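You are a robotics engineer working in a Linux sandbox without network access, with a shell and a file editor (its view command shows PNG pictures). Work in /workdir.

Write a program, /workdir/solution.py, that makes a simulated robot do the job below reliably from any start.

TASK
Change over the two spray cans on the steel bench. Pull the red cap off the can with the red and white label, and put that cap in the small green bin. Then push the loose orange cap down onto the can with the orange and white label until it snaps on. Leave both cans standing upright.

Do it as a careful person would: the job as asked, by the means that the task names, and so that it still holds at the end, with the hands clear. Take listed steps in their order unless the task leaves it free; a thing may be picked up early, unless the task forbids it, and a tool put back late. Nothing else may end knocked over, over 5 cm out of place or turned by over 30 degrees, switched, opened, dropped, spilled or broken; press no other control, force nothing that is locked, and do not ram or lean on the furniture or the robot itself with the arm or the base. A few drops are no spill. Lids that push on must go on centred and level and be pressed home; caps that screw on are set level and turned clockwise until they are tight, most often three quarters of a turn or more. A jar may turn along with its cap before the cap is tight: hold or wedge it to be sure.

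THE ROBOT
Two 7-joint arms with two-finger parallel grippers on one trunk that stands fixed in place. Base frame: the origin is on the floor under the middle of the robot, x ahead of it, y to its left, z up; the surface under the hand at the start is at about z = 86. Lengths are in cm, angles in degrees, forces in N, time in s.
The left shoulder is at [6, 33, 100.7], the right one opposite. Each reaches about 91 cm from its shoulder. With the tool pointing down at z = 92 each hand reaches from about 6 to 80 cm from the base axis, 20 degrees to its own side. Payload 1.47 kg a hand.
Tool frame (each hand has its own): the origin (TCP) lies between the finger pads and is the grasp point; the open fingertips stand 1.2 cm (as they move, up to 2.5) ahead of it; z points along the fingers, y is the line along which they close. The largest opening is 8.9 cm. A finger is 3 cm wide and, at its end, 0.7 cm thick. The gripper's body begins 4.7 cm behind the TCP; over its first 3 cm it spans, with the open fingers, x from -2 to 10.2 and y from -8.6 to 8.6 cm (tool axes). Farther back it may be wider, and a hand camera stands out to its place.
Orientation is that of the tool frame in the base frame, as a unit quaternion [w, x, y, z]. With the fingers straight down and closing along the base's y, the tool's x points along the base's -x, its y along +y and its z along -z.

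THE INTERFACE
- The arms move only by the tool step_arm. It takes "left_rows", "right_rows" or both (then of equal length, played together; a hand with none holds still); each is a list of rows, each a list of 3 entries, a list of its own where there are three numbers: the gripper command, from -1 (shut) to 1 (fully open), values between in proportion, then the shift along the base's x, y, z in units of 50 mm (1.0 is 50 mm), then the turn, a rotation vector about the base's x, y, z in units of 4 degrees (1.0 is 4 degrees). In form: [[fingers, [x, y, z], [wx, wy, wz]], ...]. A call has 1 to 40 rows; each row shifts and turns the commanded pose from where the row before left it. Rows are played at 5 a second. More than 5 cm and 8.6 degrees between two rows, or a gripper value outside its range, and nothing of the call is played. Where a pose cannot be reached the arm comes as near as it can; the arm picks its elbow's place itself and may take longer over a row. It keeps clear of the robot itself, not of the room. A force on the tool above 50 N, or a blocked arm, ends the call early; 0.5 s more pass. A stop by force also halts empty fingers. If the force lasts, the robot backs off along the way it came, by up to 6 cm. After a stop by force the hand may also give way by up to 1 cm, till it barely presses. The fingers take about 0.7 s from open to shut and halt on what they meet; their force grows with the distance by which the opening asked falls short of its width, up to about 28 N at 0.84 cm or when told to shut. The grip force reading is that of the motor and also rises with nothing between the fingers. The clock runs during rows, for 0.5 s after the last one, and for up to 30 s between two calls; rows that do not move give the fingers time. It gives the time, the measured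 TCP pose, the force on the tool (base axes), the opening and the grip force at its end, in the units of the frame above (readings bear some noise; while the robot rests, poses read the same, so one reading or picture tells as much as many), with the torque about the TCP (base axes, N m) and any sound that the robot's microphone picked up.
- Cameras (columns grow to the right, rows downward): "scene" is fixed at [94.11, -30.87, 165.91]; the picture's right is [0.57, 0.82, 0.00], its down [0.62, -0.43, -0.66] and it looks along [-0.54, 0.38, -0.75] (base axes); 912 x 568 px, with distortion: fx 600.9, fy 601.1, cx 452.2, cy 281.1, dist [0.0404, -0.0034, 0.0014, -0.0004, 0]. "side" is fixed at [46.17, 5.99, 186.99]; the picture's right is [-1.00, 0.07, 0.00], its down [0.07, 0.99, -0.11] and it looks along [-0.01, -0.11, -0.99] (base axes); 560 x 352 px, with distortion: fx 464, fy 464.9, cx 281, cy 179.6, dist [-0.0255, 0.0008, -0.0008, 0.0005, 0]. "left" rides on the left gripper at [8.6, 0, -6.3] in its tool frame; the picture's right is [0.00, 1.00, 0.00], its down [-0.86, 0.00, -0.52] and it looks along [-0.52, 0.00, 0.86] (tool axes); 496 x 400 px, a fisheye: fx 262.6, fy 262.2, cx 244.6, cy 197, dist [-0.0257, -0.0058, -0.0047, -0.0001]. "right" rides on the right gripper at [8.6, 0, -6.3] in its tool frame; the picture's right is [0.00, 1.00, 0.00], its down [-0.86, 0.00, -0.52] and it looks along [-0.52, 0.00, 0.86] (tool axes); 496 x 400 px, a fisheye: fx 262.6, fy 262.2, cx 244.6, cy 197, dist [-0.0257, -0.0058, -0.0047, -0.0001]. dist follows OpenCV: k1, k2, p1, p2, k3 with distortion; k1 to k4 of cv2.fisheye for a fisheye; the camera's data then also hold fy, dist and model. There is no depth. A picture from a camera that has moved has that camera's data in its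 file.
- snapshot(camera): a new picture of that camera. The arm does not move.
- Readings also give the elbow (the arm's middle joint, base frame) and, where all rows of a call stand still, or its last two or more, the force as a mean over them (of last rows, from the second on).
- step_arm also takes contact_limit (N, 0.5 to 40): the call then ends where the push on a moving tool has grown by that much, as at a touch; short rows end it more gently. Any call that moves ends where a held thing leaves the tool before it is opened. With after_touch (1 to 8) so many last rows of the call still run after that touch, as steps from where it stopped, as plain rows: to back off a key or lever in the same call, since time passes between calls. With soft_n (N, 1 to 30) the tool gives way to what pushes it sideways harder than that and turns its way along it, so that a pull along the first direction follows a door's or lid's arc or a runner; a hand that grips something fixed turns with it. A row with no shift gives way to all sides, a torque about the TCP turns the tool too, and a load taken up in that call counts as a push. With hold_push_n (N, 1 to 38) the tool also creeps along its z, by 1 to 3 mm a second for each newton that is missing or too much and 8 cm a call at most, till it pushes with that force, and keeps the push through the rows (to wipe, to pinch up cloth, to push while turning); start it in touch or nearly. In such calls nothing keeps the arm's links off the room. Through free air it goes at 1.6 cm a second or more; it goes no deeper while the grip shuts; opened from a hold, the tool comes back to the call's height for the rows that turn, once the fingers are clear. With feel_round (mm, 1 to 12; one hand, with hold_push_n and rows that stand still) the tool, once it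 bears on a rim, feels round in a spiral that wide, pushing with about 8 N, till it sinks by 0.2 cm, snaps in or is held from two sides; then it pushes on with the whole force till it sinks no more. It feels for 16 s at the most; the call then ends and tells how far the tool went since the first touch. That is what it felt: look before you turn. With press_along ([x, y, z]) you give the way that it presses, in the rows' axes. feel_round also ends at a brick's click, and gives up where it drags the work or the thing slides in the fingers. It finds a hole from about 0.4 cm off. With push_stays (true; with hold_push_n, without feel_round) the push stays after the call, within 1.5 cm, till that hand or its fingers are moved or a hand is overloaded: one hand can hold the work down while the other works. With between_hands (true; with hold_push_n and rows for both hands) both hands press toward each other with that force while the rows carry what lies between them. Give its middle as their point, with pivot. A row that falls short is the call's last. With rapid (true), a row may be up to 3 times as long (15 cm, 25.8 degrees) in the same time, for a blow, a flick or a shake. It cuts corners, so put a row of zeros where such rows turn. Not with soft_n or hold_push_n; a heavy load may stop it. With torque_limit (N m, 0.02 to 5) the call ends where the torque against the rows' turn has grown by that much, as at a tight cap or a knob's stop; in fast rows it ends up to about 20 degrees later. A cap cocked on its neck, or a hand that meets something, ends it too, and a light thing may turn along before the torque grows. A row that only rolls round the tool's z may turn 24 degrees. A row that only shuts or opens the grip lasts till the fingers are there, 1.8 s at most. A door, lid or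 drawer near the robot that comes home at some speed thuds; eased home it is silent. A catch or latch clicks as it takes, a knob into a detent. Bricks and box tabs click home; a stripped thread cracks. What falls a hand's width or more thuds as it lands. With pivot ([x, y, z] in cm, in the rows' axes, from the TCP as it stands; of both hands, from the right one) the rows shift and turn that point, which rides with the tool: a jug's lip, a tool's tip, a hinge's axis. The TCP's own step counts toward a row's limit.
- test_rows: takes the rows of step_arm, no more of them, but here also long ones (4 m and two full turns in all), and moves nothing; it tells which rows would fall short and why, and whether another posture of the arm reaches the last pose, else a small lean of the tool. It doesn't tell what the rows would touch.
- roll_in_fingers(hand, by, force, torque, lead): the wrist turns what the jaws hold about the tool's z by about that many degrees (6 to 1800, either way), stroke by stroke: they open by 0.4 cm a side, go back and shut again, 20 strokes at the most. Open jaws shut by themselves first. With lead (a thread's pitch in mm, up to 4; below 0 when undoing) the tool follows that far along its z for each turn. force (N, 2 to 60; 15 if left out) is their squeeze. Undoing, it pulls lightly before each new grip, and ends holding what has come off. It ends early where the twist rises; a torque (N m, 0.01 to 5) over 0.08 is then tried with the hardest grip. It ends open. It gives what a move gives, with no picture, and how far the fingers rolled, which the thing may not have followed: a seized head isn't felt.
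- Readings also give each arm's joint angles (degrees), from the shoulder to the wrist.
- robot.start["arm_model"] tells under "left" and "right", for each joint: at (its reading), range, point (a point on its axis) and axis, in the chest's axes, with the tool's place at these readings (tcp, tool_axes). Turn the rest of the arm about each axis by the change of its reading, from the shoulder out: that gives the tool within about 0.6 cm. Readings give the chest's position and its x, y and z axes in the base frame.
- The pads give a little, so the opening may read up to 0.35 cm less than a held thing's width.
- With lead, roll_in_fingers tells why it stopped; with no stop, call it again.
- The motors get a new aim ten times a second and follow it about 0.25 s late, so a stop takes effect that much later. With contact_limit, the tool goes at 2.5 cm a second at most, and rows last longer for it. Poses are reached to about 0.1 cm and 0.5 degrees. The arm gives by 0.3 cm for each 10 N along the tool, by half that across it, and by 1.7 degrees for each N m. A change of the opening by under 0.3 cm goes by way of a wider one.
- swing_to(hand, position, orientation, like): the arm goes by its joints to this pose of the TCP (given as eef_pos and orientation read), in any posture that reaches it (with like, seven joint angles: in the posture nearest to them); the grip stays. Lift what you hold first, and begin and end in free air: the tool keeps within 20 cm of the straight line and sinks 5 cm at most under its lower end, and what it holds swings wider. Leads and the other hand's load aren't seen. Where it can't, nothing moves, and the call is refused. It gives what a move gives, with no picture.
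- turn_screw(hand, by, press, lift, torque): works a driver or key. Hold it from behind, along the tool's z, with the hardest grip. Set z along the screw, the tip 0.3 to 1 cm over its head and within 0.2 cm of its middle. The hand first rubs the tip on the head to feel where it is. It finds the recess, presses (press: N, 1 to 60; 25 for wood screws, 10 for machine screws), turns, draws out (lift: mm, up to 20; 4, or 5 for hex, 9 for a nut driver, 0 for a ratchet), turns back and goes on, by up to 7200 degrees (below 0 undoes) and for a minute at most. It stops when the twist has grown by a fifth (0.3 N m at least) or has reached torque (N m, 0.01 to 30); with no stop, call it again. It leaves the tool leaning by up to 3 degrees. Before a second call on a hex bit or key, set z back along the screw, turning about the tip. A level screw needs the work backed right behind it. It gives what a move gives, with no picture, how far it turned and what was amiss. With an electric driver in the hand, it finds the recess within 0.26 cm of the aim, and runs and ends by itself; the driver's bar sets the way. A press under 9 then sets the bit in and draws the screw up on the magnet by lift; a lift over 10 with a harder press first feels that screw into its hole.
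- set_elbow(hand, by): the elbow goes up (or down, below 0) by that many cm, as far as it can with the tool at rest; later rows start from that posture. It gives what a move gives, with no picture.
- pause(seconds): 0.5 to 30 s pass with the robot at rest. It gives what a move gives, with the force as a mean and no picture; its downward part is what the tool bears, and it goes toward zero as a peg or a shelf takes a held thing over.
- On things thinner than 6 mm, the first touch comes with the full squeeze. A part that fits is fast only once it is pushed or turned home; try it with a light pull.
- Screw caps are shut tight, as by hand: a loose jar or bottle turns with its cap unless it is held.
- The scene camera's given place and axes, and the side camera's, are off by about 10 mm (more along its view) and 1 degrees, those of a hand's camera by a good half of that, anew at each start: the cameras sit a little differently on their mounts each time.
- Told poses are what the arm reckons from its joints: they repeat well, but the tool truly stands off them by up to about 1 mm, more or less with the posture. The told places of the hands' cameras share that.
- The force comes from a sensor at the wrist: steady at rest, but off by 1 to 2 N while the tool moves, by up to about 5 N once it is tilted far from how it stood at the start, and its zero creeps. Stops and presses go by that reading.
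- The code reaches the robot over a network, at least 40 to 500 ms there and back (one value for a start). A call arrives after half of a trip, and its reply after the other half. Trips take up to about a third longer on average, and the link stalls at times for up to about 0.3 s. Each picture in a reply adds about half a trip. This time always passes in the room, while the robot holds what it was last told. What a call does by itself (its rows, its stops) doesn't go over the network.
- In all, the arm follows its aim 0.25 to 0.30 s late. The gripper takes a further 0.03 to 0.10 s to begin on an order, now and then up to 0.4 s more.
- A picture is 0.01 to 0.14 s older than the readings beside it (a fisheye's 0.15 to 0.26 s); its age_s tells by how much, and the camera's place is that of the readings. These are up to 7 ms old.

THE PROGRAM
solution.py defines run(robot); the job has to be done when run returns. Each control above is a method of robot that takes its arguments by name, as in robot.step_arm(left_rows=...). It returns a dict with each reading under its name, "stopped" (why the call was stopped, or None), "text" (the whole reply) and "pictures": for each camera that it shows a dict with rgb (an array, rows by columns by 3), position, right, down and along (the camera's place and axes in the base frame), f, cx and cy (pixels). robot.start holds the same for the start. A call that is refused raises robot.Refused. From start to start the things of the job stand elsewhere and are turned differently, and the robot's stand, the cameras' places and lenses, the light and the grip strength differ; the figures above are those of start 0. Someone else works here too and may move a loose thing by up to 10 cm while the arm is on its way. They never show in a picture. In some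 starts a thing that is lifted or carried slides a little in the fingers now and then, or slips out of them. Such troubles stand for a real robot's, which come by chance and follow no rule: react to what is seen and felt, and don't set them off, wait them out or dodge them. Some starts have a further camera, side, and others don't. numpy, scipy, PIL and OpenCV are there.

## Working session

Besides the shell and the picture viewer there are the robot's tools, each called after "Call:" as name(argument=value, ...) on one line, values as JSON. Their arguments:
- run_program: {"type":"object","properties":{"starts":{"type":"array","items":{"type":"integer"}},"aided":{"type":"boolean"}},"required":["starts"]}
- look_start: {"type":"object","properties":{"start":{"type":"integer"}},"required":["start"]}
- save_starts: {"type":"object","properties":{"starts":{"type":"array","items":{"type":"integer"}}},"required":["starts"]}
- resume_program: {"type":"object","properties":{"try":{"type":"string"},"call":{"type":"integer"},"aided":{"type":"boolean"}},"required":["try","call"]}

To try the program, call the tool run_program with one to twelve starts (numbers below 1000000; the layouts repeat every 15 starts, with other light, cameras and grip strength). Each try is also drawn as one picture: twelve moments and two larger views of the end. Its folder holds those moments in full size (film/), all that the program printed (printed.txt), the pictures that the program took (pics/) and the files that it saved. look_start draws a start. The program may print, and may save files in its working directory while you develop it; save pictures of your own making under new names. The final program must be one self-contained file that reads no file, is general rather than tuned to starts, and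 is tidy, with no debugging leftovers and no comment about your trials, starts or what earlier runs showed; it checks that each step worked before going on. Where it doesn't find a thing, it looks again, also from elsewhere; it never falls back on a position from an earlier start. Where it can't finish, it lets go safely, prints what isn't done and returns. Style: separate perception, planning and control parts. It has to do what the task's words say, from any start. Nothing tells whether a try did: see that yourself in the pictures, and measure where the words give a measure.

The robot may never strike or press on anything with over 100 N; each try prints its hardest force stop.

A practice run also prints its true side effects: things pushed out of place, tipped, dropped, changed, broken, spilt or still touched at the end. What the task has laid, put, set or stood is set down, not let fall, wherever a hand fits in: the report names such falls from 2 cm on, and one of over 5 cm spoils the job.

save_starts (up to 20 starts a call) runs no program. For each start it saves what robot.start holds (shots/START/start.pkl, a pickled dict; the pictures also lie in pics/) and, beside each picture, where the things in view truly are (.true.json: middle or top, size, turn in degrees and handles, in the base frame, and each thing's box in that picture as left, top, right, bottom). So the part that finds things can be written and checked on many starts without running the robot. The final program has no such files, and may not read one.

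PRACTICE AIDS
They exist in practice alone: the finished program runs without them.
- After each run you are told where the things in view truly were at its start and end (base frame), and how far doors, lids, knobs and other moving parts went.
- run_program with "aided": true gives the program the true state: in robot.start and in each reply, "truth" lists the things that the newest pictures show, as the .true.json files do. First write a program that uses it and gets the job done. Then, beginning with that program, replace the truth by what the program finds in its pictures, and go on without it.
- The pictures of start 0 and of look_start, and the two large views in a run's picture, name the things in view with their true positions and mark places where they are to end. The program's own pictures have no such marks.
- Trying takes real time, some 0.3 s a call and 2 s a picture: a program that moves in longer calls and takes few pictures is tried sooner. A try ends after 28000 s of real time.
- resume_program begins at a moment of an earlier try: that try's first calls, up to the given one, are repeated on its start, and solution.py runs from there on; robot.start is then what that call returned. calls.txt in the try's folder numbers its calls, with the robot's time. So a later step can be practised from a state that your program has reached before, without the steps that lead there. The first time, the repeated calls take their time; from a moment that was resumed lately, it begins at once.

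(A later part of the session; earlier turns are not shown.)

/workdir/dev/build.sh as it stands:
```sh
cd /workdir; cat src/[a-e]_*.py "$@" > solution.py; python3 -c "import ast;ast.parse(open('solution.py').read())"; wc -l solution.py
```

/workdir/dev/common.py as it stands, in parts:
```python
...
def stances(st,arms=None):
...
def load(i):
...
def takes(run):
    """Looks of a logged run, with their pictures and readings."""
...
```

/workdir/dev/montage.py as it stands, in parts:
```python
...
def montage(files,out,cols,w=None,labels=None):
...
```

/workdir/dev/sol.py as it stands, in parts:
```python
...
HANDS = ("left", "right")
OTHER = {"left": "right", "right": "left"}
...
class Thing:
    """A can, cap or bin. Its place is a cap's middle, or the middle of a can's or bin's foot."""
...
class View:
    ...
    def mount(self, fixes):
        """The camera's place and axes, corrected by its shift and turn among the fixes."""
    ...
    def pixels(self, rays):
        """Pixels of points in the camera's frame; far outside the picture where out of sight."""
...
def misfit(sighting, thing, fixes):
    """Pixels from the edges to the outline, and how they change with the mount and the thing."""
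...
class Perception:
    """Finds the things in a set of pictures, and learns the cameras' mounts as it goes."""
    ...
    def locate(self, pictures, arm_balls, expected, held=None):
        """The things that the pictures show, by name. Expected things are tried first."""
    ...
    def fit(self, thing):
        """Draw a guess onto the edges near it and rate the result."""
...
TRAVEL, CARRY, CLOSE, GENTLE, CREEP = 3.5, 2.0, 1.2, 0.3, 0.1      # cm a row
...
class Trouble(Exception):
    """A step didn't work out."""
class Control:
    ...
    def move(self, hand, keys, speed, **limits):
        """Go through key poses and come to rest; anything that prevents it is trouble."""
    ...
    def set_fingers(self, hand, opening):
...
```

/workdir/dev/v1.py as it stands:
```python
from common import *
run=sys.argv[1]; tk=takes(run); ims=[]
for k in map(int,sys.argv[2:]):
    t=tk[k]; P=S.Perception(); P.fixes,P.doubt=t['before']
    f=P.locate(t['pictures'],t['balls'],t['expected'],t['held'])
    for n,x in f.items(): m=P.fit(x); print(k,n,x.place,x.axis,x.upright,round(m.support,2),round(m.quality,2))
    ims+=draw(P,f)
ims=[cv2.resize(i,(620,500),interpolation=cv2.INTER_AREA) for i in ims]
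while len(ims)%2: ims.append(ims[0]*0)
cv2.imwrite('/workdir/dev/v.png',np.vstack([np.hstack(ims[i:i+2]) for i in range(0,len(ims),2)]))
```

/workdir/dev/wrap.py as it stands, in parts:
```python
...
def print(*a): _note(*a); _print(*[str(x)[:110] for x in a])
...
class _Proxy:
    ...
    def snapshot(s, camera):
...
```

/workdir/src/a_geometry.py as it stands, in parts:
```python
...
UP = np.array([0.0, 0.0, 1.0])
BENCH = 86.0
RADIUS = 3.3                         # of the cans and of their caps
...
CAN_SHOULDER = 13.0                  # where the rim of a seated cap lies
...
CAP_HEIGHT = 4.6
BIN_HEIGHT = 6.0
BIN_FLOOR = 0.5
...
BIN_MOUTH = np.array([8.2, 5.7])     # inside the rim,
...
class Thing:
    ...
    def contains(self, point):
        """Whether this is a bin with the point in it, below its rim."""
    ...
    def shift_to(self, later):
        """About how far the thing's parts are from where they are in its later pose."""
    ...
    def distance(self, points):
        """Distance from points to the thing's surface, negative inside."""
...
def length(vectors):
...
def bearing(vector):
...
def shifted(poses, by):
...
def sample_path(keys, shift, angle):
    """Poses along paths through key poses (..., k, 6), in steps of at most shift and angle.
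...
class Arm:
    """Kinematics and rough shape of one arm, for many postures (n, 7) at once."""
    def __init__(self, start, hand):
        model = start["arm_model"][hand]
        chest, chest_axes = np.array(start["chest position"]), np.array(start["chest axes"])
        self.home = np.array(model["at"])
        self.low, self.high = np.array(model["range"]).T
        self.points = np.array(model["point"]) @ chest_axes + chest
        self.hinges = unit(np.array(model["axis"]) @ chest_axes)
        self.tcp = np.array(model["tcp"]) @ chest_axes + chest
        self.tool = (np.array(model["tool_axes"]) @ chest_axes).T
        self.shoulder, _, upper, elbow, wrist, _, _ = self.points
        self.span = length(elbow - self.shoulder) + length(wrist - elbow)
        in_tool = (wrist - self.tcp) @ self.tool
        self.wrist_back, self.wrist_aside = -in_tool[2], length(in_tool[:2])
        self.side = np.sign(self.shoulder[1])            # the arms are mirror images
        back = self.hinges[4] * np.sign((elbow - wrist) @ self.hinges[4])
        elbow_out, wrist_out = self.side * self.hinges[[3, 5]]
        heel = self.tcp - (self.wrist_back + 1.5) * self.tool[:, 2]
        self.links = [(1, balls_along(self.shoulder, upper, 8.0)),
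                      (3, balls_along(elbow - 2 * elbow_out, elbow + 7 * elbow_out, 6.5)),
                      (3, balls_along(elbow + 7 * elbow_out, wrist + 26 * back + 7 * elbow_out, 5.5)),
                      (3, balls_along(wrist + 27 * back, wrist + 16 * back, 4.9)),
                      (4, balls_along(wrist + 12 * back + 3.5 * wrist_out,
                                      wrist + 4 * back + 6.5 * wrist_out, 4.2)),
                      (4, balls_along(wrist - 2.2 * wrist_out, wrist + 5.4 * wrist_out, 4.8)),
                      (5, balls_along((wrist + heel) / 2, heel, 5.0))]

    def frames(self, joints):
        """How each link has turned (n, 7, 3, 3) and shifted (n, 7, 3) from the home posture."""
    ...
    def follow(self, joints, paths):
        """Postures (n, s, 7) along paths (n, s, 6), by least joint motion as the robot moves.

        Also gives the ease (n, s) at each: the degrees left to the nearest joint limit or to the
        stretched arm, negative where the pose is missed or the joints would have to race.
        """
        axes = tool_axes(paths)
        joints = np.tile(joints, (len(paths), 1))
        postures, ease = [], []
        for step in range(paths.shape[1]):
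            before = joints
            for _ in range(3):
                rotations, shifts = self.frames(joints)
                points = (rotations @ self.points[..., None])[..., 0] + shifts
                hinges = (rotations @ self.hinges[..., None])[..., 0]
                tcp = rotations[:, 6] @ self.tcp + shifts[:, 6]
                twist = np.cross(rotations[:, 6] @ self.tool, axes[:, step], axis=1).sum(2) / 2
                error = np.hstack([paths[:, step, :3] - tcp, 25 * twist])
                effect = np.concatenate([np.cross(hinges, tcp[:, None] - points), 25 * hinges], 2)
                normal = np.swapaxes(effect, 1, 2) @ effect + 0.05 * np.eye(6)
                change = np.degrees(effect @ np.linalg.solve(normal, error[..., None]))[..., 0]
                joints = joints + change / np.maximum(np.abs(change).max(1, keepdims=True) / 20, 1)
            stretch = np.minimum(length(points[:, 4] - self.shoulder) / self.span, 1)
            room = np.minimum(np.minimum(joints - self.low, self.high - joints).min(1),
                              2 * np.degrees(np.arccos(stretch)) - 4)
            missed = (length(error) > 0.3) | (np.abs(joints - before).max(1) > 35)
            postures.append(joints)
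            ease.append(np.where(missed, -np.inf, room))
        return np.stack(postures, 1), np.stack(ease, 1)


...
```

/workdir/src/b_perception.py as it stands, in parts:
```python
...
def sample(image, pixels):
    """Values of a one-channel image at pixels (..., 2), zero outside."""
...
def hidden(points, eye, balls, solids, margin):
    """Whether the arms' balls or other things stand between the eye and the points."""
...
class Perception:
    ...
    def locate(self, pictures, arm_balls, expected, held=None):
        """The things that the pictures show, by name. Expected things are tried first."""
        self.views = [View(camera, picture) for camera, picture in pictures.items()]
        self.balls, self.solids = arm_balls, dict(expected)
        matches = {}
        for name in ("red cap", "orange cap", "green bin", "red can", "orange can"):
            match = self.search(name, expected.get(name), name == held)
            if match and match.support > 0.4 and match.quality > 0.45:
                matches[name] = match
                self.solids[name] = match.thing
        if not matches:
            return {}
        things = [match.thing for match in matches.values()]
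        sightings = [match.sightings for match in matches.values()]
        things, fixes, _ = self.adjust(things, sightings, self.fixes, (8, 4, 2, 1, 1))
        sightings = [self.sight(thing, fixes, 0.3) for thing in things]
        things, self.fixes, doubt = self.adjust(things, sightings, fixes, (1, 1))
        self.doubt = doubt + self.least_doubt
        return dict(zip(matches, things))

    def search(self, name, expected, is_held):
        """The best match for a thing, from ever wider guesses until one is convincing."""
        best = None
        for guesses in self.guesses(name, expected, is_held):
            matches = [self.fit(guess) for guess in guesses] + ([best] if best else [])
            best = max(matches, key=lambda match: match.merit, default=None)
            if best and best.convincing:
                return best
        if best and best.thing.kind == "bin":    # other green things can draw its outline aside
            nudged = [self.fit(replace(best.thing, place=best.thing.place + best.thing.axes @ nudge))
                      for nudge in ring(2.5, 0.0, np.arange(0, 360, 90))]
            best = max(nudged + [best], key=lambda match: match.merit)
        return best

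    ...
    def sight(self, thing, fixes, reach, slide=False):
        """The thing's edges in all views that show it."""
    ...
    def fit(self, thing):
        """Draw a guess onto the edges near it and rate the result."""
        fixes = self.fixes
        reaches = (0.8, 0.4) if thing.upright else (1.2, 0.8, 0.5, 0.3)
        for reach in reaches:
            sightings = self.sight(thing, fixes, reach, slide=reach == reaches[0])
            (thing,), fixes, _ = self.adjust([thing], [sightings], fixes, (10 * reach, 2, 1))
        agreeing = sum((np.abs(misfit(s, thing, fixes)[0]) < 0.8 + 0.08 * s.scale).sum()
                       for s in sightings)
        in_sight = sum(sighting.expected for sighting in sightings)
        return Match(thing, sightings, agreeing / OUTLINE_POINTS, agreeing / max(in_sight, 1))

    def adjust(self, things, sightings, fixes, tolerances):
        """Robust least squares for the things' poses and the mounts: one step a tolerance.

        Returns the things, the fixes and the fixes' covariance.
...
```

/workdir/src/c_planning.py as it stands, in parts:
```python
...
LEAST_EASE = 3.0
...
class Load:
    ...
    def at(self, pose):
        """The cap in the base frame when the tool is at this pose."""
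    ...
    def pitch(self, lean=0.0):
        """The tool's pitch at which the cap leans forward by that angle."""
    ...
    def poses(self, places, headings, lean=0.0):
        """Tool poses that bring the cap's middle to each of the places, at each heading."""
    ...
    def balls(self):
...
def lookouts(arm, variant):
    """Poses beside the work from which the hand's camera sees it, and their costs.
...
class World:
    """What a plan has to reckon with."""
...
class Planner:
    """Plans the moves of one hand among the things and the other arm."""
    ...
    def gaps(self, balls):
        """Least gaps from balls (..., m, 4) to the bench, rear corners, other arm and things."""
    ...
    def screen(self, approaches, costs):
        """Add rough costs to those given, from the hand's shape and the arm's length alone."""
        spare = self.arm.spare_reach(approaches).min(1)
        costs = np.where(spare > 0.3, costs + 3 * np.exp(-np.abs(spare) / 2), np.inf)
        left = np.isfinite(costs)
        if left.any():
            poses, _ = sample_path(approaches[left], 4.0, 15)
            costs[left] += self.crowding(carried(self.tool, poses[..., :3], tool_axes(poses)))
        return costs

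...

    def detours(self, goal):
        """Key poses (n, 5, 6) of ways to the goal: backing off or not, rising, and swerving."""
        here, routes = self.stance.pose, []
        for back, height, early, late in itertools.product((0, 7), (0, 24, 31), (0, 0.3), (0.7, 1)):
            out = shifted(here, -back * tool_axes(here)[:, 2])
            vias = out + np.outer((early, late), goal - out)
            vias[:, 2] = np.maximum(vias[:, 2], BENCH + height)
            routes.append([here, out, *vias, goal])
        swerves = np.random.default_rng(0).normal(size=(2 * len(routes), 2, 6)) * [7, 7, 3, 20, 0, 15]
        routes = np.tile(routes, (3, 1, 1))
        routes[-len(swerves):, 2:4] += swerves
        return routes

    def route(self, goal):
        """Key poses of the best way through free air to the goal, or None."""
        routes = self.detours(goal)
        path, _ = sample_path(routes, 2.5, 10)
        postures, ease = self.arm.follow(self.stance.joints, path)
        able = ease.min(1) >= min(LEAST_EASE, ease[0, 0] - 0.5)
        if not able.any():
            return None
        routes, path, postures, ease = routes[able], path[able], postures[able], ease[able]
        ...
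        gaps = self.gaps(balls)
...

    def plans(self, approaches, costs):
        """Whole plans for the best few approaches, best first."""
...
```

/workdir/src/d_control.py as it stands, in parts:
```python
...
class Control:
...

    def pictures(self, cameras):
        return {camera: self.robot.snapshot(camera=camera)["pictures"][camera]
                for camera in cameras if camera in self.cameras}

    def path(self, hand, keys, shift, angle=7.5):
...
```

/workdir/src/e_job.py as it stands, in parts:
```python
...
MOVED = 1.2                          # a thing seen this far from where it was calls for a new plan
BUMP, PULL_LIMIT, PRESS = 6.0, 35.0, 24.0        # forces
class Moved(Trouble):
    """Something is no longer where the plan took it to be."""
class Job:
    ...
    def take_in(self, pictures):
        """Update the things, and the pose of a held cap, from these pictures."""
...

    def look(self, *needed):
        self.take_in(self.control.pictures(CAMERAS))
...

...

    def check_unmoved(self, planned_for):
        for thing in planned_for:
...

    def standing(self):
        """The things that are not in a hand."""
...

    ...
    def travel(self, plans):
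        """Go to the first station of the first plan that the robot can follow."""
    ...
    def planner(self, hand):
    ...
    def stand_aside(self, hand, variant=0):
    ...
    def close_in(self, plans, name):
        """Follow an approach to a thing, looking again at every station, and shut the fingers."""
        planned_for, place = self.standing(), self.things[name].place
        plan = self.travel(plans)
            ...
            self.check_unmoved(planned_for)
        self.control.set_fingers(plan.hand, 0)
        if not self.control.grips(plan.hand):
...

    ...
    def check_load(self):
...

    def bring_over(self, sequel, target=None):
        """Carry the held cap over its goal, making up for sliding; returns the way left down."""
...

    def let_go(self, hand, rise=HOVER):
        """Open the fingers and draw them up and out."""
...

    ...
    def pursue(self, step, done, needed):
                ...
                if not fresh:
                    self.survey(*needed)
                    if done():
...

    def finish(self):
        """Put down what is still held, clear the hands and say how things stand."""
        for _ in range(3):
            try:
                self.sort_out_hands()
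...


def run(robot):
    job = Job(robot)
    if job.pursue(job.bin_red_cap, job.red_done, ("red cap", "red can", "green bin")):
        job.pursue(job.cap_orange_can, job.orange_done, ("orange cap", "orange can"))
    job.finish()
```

View /workdir/dev/v.png

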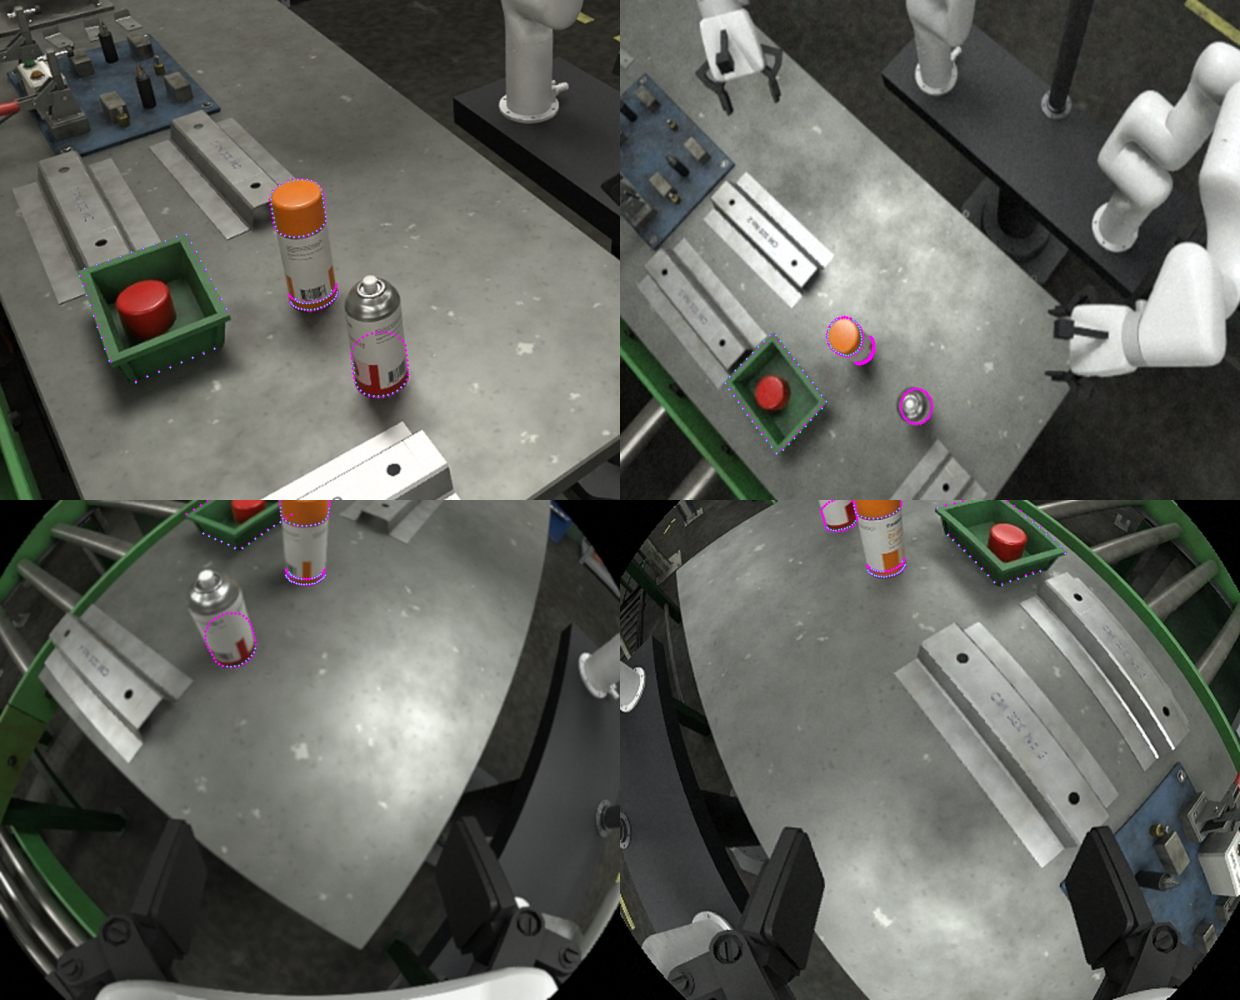

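```bash
cd /workdir/dev && cat > v2.py <<'E'
from common import *
from dataclasses import replace
run=sys.argv[1]; tk=takes(run); t=tk[int(sys.argv[2])]
P=S.Perception(); P.fixes,P.doubt=t['before']
f=P.locate(t['pictures'],t['balls'],t['expected'],t['held'])
c=[np.array(u['centre']) for u in t['truth'] if u['name']=='lid' and u['centre'][2]<95][0]; print(c)
ims=[]
for z in (88.3,88.8):
    m=P.fit(S.Thing('cap','red',np.r_[c[:2],z],np.eye(3))); print(m.thing.place,m.support,m.quality)
    for s in m.sightings: print('  ',s.expected,len(s.points),round(s.scale,1),S.misfit(s,m.thing,P.fixes)[0].round(1))
for s in m.sightings:
    v=s.view; c0=s.edges.mean(0).astype(int); z=8; pad=cv2.copyMakeBorder(v.picture['rgb'],40,40,40,40,0)
    im=cv2.resize(pad[c0[1]:c0[1]+80,c0[0]:c0[0]+80,::-1].copy(),None,fx=z,fy=z,interpolation=cv2.INTER_CUBIC)
    eye,ax=v.mount(P.fixes); px=v.pixels((s.points@m.thing.axes.T+m.thing.place-eye)@ax)
    for q,col in ((px,(255,0,255)),(s.edges,(255,255,0))):
        for p in q: cv2.circle(im,tuple(int(a) for a in (p-c0+40+.5)*z),2,col,-1)
    ims.append(im)
montage(ims,'v.png',4,400)
E
python3 v2.py 008_start13 27
```

```text
[91.6 -5.  88.8]
[91.83 -5.24 88.3 ] 1.325 0.4818181818181818
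   35 19 5.5 [ 0.1  0.7  1.5  2.6  2.1  1.  -0.  -0.2 -0.4 -0.8 -0.5 -0.5 -0.8 -0.7 -1.2 -1.4 -1.3 -1.1 -0.9]
   40 28 3.2 [ 1.8  1.1  0.3 -0.3 -0.4 -0.2 -0.2  0.1  0.1  0.3  0.5  0.4  0.7  0.8  0.8  0.5  0.5  0.8  0.7  0.8  1.   1.1  1.1  1.2  1.   1.2  1.9  2.3]
   10 5 3.7 [1.9 1.5 1.2 0.9 0.6]
   25 19 4.3 [ 1.8  1.6  1.3  0.6 -0.2 -1.1 -1.6 -1.8 -1.4 -1.3 -1.  -0.9 -0.9 -0.5 -0.8 -0.5  0.1  1.   1.8]
[91.76 -5.04 88.8 ] 1.375 0.4583333333333333
   40 24 5.5 [0.7 1.2 2.  1.6 1.5 1.5 1.  1.9 2.  1.4 0.9 0.7 0.8 0.9 0.7 1.  1.1 0.9 1.  0.6 0.4 0.5 0.4 0.3]
   40 27 3.2 [ 1.3  0.4 -0.  -0.2 -0.   0.1  0.3  0.3  0.5  0.6  0.5  0.8  0.8  0.8  0.5  0.5  0.7  0.7  0.7  0.9  1.   1.   1.   0.9  1.1  1.8  2.2]
   10 6 3.8 [2.1 1.9 1.8 1.4 1.2 1.7]
   30 20 4.3 [1.8 1.3 0.7 0.5 0.6 0.3 0.7 0.7 0.6 0.8 0.9 0.7 0.8 0.6 0.8 0.8 0.9 1.2 1.8 1.9]
```

View /workdir/dev/v.png

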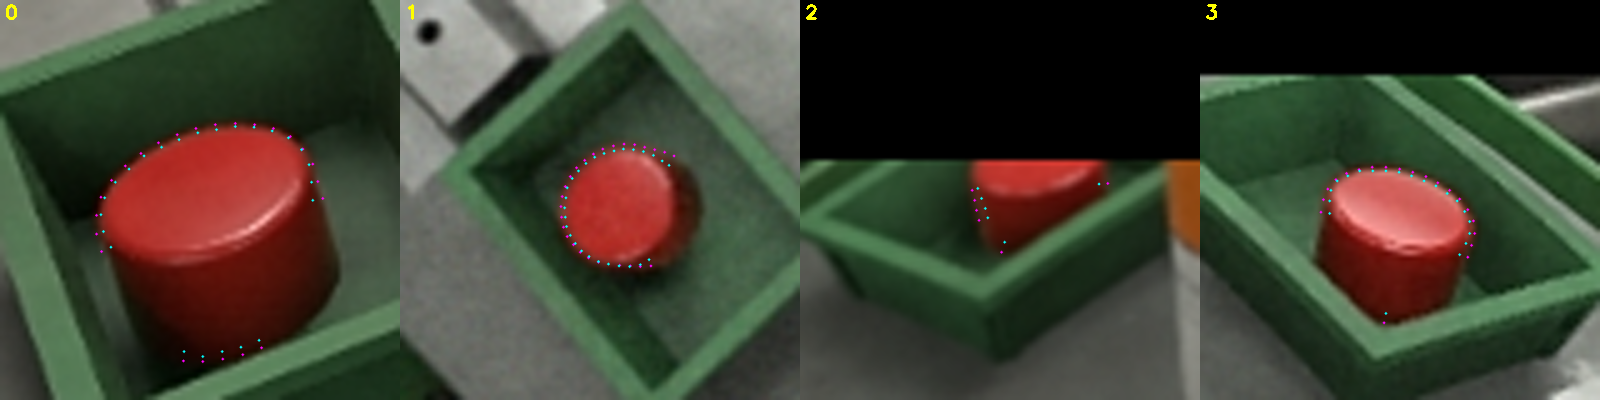

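```bash
cd /workdir && python3 - <<'E'
def edit(f,*pairs):
    s=open(f).read()
    for a,b in pairs:
        assert s.count(a)==1,(f,a,s.count(a))
        s=s.replace(a,b)
    open(f,'w').write(s)
open('dev/ed.py','w').write('''def edit(f,*pairs):
    f='/workdir/src/'+f; s=open(f).read()
    for a,b in pairs:
        assert s.count(a)==1,(f,a,s.count(a))
        s=s.replace(a,b)
    open(f,'w').write(s)
def between(f,a,b):
    s=open('/workdir/src/'+f).read(); i=s.index(a); return s[i:s.index(b,i)]
''')
import sys; sys.path.insert(0,'dev')
from ed import *
edit('b_perception.py',
(between('b_perception.py','        if not matches:\n','    def search'),
'''        found = {}
        if held != "red cap" and self.binned(matches.get("red cap"), matches.get("green bin")):
            middle = matches["green bin"].thing.place + (BIN_FLOOR + CAP_HEIGHT / 2) * UP
            found["red cap"] = Thing("cap", "red", middle, np.eye(3))
            matches.pop("red cap", None)
        things = [match.thing for match in matches.values()]
        sightings = [match.sightings for match in matches.values()]
        things, fixes, _ = self.adjust(things, sightings, self.fixes, (8, 4, 2, 1, 1))
        sightings = [self.sight(thing, fixes, 0.3) for thing in things]
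        things, self.fixes, doubt = self.adjust(things, sightings, fixes, (1, 1))
        self.doubt = doubt + self.least_doubt
        found.update(zip(matches, things))
        return found

    def binned(self, cap, bin_):
        """Whether the red cap lies in the bin: its outline is dim there, but its colour shows."""
        if not bin_ or (cap and cap.convincing and not bin_.thing.contains(cap.thing.place)):
            return False
        spread = np.stack(np.meshgrid(*[np.linspace(-1, 1, 20)] * 2), -1).reshape(-1, 2)
        mouth = np.insert(spread * BIN_MOUTH, 2, BIN_HEIGHT, axis=1)
        mouth = mouth @ bin_.thing.axes.T + bin_.thing.place
        cans = [solid for solid in self.solids.values() if solid.kind == "can"]
        area = 0.0
        for view in self.views:
            eye, axes = view.mount(self.fixes)
            red = sample(view.share["red"], view.pixels((mouth - eye) @ axes))
            area += 4 * BIN_MOUTH.prod() * np.mean(red * ~hidden(mouth, eye, self.balls, cans, 0.5))
        return area > 0.5 * np.pi * RADIUS ** 2

'''),
('''        in_sight = sum(sighting.expected for sighting in sightings)
''','''        in_sight = sum(sighting.expected for sighting in sightings)
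        if thing.kind == "cap" and any(solid.kind == "can" and solid.distance(thing.place) < -2
                                       and thing.place[2] < BENCH + CAN_SHOULDER
                                       for solid in self.solids.values()):
            agreeing = 0             # that is the can's label
'''))
edit('a_geometry.py',
('''        in_tool = (wrist - self.tcp)''','''        upper_arm, forearm = elbow - self.shoulder, wrist - elbow
        bend = bearing((upper_arm @ forearm, np.cross(upper_arm, forearm) @ self.hinges[3]))
        self.low[3] = self.home[3] - bend + 6            # the elbow is kept from going straight
        in_tool = (wrist - self.tcp)'''),
('''        Also gives the ease (n, s) at each: the degrees left to the nearest joint limit or to the
        stretched arm, negative where the pose is missed or the joints would have to race.
''','''        Also gives the ease (n, s) at each: the degrees left to the nearest joint limit, negative
        where the pose is missed or the joints would have to race.
'''),
('''        joints = np.tile(joints, (len(paths), 1))
''','''        joints = np.tile(np.maximum(joints, self.low), (len(paths), 1))
'''),
('''            stretch = np.minimum(length(points[:, 4] - self.shoulder) / self.span, 1)
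            room = np.minimum(np.minimum(joints - self.low, self.high - joints).min(1),
                              2 * np.degrees(np.arccos(stretch)) - 4)
''','''            room = np.minimum(joints - self.low, self.high - joints).min(1)
'''),
('''            for _ in range(3):
                rotations, shifts = self.frames(joints)''','''            for _ in range(3 if step else 8):
                rotations, shifts = self.frames(joints)'''))
edit('c_planning.py',
("np.where(spare > 0.3, costs","np.where(spare > 0.5, costs"),
("able = ease.min(1) >= min(LEAST_EASE, ease[0, 0] - 0.5)","able = ease[:, 1:].min(1) >= np.clip(ease[0, 0] - 0.5, -6, LEAST_EASE)"),
('''    def detours(self''','''    def is_clear(self, keys):
        """Whether the hand and arm would touch nothing on their way through these poses."""
        path, _ = sample_path(np.vstack([self.stance.pose, keys])[None], 2.0, 10)
        postures, _ = self.arm.follow(self.stance.joints, path)
        return self.gaps(self.arm.balls(postures, self.tool)).min() > -0.2

    def detours(self'''))
edit('e_job.py',
(between('e_job.py','    def check_unmoved','    def standing'),
'''    def drift(self, thing):
        """How far a thing now seems from where a plan took it to be, if that is only a little."""
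        if thing.shift_to(self.things[thing.name]) > MOVED:
            raise Moved(f"the {thing.name} has moved")
        return self.things[thing.name].place - thing.place

    def check_way(self, hand, keys):
        if not self.planner(hand).is_clear(keys):
            raise Moved(f"something is in the {hand} hand's way")

'''),
(between('e_job.py','        planned_for, place = self.standing(), self.things[name].place','        self.control.set_fingers(plan.hand, 0)'),
'''        target = self.things[name]
        plan = self.travel(plans)
        self.look(name)
        for index in range(1, len(plan.stations)):
            ahead = shifted(plan.stations[index:], self.drift(target))
            self.check_way(plan.hand, ahead)
            self.control.move(plan.hand, ahead[0], CLOSE, contact_limit=BUMP)
            self.look()
        self.drift(target)
'''),
(between('e_job.py','    def bring_over','    def let_go'),
'''    def bring_over(self, sequel, target_name=None):
        """Carry the held cap over its goal, making up for sliding; returns the way left down."""
        hand, name = self.load.hand, self.load.cap.name
        self.look()
        self.check_load()
        target = self.things.get(target_name)
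        hover, goal = self.travel(self.planner(hand).plans(*sequel(self.load))).stations
        place, lean = self.load.at(hover).place, hover[5] - self.load.pitch()
        for _ in range(4):
            self.look()
            self.check_load()
            if not self.seen >= {name, target_name or name}:
                raise Trouble(f"the {name} or its goal is out of sight")
            pose = hover.copy()
            if abs(self.load.pitch(lean) - pose[5]) > 10:
                raise Moved(f"the {name} has turned in the fingers")
            if target and target.kind == "can":
                pose[5] = self.load.pitch(lean)
            pose[:3] += place + (self.drift(target) if target else 0) - self.load.at(pose).place
            self.check_way(hand, [pose, pose + goal - hover])
            change = pose - self.control.pose(hand)
            self.control.move(hand, pose, CLOSE)
            if length(change[:3]) < 0.4 and abs(change[5]) < 4:
                break
        return hover[2] - goal[2]

'''))
E
cd dev; python3 v1.py 008_start13 15 27 10 11; python3 v1.py 008_start10 22;  cat > b6.py <<'E'
from common import *
L=pickle.load(open('/workdir/runs/008_start5/log.pkl','rb')); st=L['start']; r=L['calls'][-1][1]
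arms={h:S.Arm(st,h) for h in S.HANDS}; print(arms['left'].low,arms['right'].low)
stn=stances(r,arms); _,T=load(5); del T['red cap']
P=S.Planner('right',S.World(stn,list(T.values()),[]))
print(P.arm.follow(P.stance.joints,P.stance.pose[None,None]))
for p in P.plans(*S.lookouts(P.arm,0)): print(p); break
E
python3 b6.py
```

```text
15 red cap [90.79 -3.68 88.8 ] [0. 0. 1.] True 1.42 0.48
15 orange cap [47.07  5.07 88.3 ] [0. 0. 1.] True 3.78 0.94
15 green bin [90.8  -3.67 86.  ] [ 0. -0.  1.] True 2.72 0.94
15 red can [72.46 21.71 86.  ] [-0.  0.  1.] True 2.22 0.78
15 orange can [72.62  3.07 86.  ] [0. 0. 1.] True 2.22 0.74
27 red cap [90.73 -3.63 88.8 ] [0. 0. 1.] True 1.4 0.47
27 orange cap [ 72.41   3.29 101.2 ] [-0.01  0.02  1.  ] False 2.6 0.93
27 green bin [90.74 -3.64 86.  ] [ 0. -0.  1.] True 2.72 0.95
27 red can [72.4  21.71 86.  ] [-0.  0.  1.] True 2.17 0.78
27 orange can [72.39  3.35 86.  ] [0. 0. 1.] True 2.3 0.77
10 red cap [92.07 -5.08 95.77] [ 0.06 -0.    1.  ] False 2.25 0.91
10 orange cap [47.03  5.08 88.3 ] [0. 0. 1.] True 2.85 0.95
10 green bin [90.79 -3.69 86.  ] [ 0. -0.  1.] True 1.92 0.89
10 red can [72.46 21.73 86.  ] [ 0. -0.  1.] True 1.48 0.74
10 orange can [72.63  3.04 86.  ] [0. 0. 1.] True 1.6 0.8
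11 red cap [91.84 -5.21 95.8 ] [ 0.   -0.02  1.  ] False 2.33 0.89
11 orange cap [47.03  5.08 88.3 ] [0. 0. 1.] True 2.88 0.96
11 green bin [90.77 -3.7  86.  ] [ 0. -0.  1.] True 2.02 0.93
11 red can [72.45 21.73 86.  ] [ 0. -0.  1.] True 1.48 0.74
11 orange can [72.62  3.05 86.  ] [0. 0. 1.] True 1.62 0.81
22 red cap [91.28  4.68 88.8 ] [0. 0. 1.] True 0.42 0.14
22 orange cap [ 68.5  -10.26 101.17] [ 0.   -0.01  1.  ] False 3.28 0.96
22 green bin [91.3   4.69 86.  ] [-0. -0.  1.] True 2.58 0.85
22 red can [68.96 10.8  86.  ] [ 0. -0.  1.] True 2.17 0.72
22 orange can [ 68.46 -10.26  86.  ] [-0.  0.  1.] True 2.33 0.78
[-175.   -116.   -175.     28.91 -175.    -95.   -175.  ] [-175.   -116.   -175.     28.89 -175.    -95.   -175.  ]
(array([[[ 11.47,  70.34,  16.57,  28.53,   2.07,  35.26, -23.47]]]), array([[-0.36]]))
Plan(hand='right', route=array([[ 89.19,  -6.06,  97.63,  32.75,   0.13,  40.95],
       [ 76.83, -15.34, 117.  ,  39.42,   0.09,  42.16],
       [ 60.36, -27.72, 117.  ,  48.32,   0.04,  43.78],
       [ 48.  , -37.  , 116.  ,  55.  ,   0.  ,  45.  ]]), stations=array([[ 48., -37., 116.,  55.,   0.,  45.]]))
```

```bash
cd /workdir && python3 - <<'E'
import sys; sys.path.insert(0,'dev')
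from ed import *
edit('e_job.py',
(between('e_job.py','    def look(self','    def drift'),
'''    def look(self):
        self.take_in(self.control.pictures())

    def survey(self, hands, needed):
        """Draw these hands aside and look, from other places too until the things are seen."""
        for variant in range(3):
            for hand in sorted(hands, key=lambda hand: self.control.pose(hand)[2]):
                self.stand_aside(hand, variant)
            self.look()
            if self.seen >= needed:
                return
        raise Trouble(f"not in sight: the {', the '.join(needed - self.seen)}")

'''),
("        self.look(name)\n","        self.survey([], {name})\n"),
('''            self.look()
            self.check_load()
            if not self.seen >= {name, target_name or name}:
                raise Trouble(f"the {name} or its goal is out of sight")
''','''            self.check_load()
            self.survey([OTHER[hand]], {name, target_name or name})
'''),
("self.survey(*needed)","self.survey(HANDS, needed)"),
('("red cap", "red can", "green bin")','{"red cap", "red can", "green bin"}'),
('("orange cap", "orange can")','{"orange cap", "orange can"}'))
edit('d_control.py',
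('''    def pictures(self, cameras):
        return {camera: self.robot.snapshot(camera=camera)["pictures"][camera]
                for camera in cameras if camera in self.cameras}
''','''    def pictures(self):
        return {camera: self.robot.snapshot(camera=camera)["pictures"][camera]
                for camera in self.cameras}
'''))
E
cd dev; python3 fake.py 5 6 10; bash build.sh dev/wrap.py
```

```text
layout 5
   6.6s left [ 59.3  11.7  95.3 -91.8   0.    5. ] gaps [ 4.1 15.3 42.   1.   1.4 16.9 12.5 13.2] ease 37.0 J6 103.0
   2.5s right [  58.9   10.7  103.  -290.     0.    38. ] gaps [ 6.7 15.3  4.3  2.3  1.1 21.8  3.6 15.8] ease 62.0 J6 36.0
   0.5s right [  89.3   -5.9   91.9 -337.     0.    38. ] gaps [ 3.8 15.3 40.6 14.2  0.4  1.7 15.4] ease 10.0 J6 26.0
   2.1s right [  42.     0.    89.1 -240.     0.    90. ] gaps [ 1.7 15.3 26.9  8.7 38.3 33.3  8.6  1.1] ease 61.0 J6 52.0
   0.3s right [  58.7   -4.8  102.1 -260.     0.    90. ] gaps [ 6.7 15.3 27.1  7.9 25.1 20.3  1.7] ease 34.0 J6 81.0
Done.
   cpu 14 robot 76 calls 46 looks 19 ease 10
layout 6
   6.1s left [ 59.7   8.4  95.3 275.4   0.    5. ] gaps [ 4.1 15.3 42.   1.   1.4 14.3  8.2  9.6] ease 37.0 J6 101.0
   2.3s right [  60.1    7.3  102.8 -250.     0.    30. ] gaps [ 6.7 15.3  4.2  2.3  1.1 14.1  2.4 14.3] ease 23.0 J6 94.0
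   0.3s right [  86.8    2.3   92.4 -316.     0.    30. ] gaps [ 4.4 15.3 38.5  9.5  0.4  0.7 16.6] ease 7.0 J6 35.0
   2.1s left [ 42.    5.   89.1 240.    0.   75. ] gaps [ 1.5 12.9 32.3  7.2 33.8 25.   6.3  1.1] ease 53.0 J6 51.0
   0.3s left [ 57.5  -4.7 102.1 300.    0.   75. ] gaps [ 6.7 15.3 22.3  6.7 24.7 14.7  1.6] ease 45.0 J6 63.0
Done.
   cpu 14 robot 76 calls 46 looks 19 ease 7
layout 10
   5.6s right [68.9 10.9 95.3 54.9  0.   5. ] gaps [ 4.1 15.3 25.3  1.   1.4  8.5  1.5  4.9] ease 28.0 J6 51.0
   2.0s left [ 68.7  12.  103.  -80.    0.   38. ] gaps [ 6.7 15.3  2.5  2.3  1.1 12.7 17.3 23.2] ease 42.0 J6 80.0
   0.3s left [ 87.1   5.9  94.4 -47.    0.   38. ] gaps [ 6.3 15.3 42.   1.4  0.9 13.3 18.8] ease 11.0 J6 49.0
   2.5s right [ 42.1  -0.1  89.4 120.    0.   60. ] gaps [ 1.6 15.3 29.3 16.5 33.4 29.7 15.4  1.1] ease 58.0 J6 58.0
   0.3s right [ 68.5 -10.3 102.4  60.    0.   60. ] gaps [ 6.7 15.3 41.9 14.5 21.1 14.4  1.6] ease 50.0 J6 60.0
Done.
   cpu 13 robot 75 calls 46 looks 19 ease 11
1521 solution.py
```

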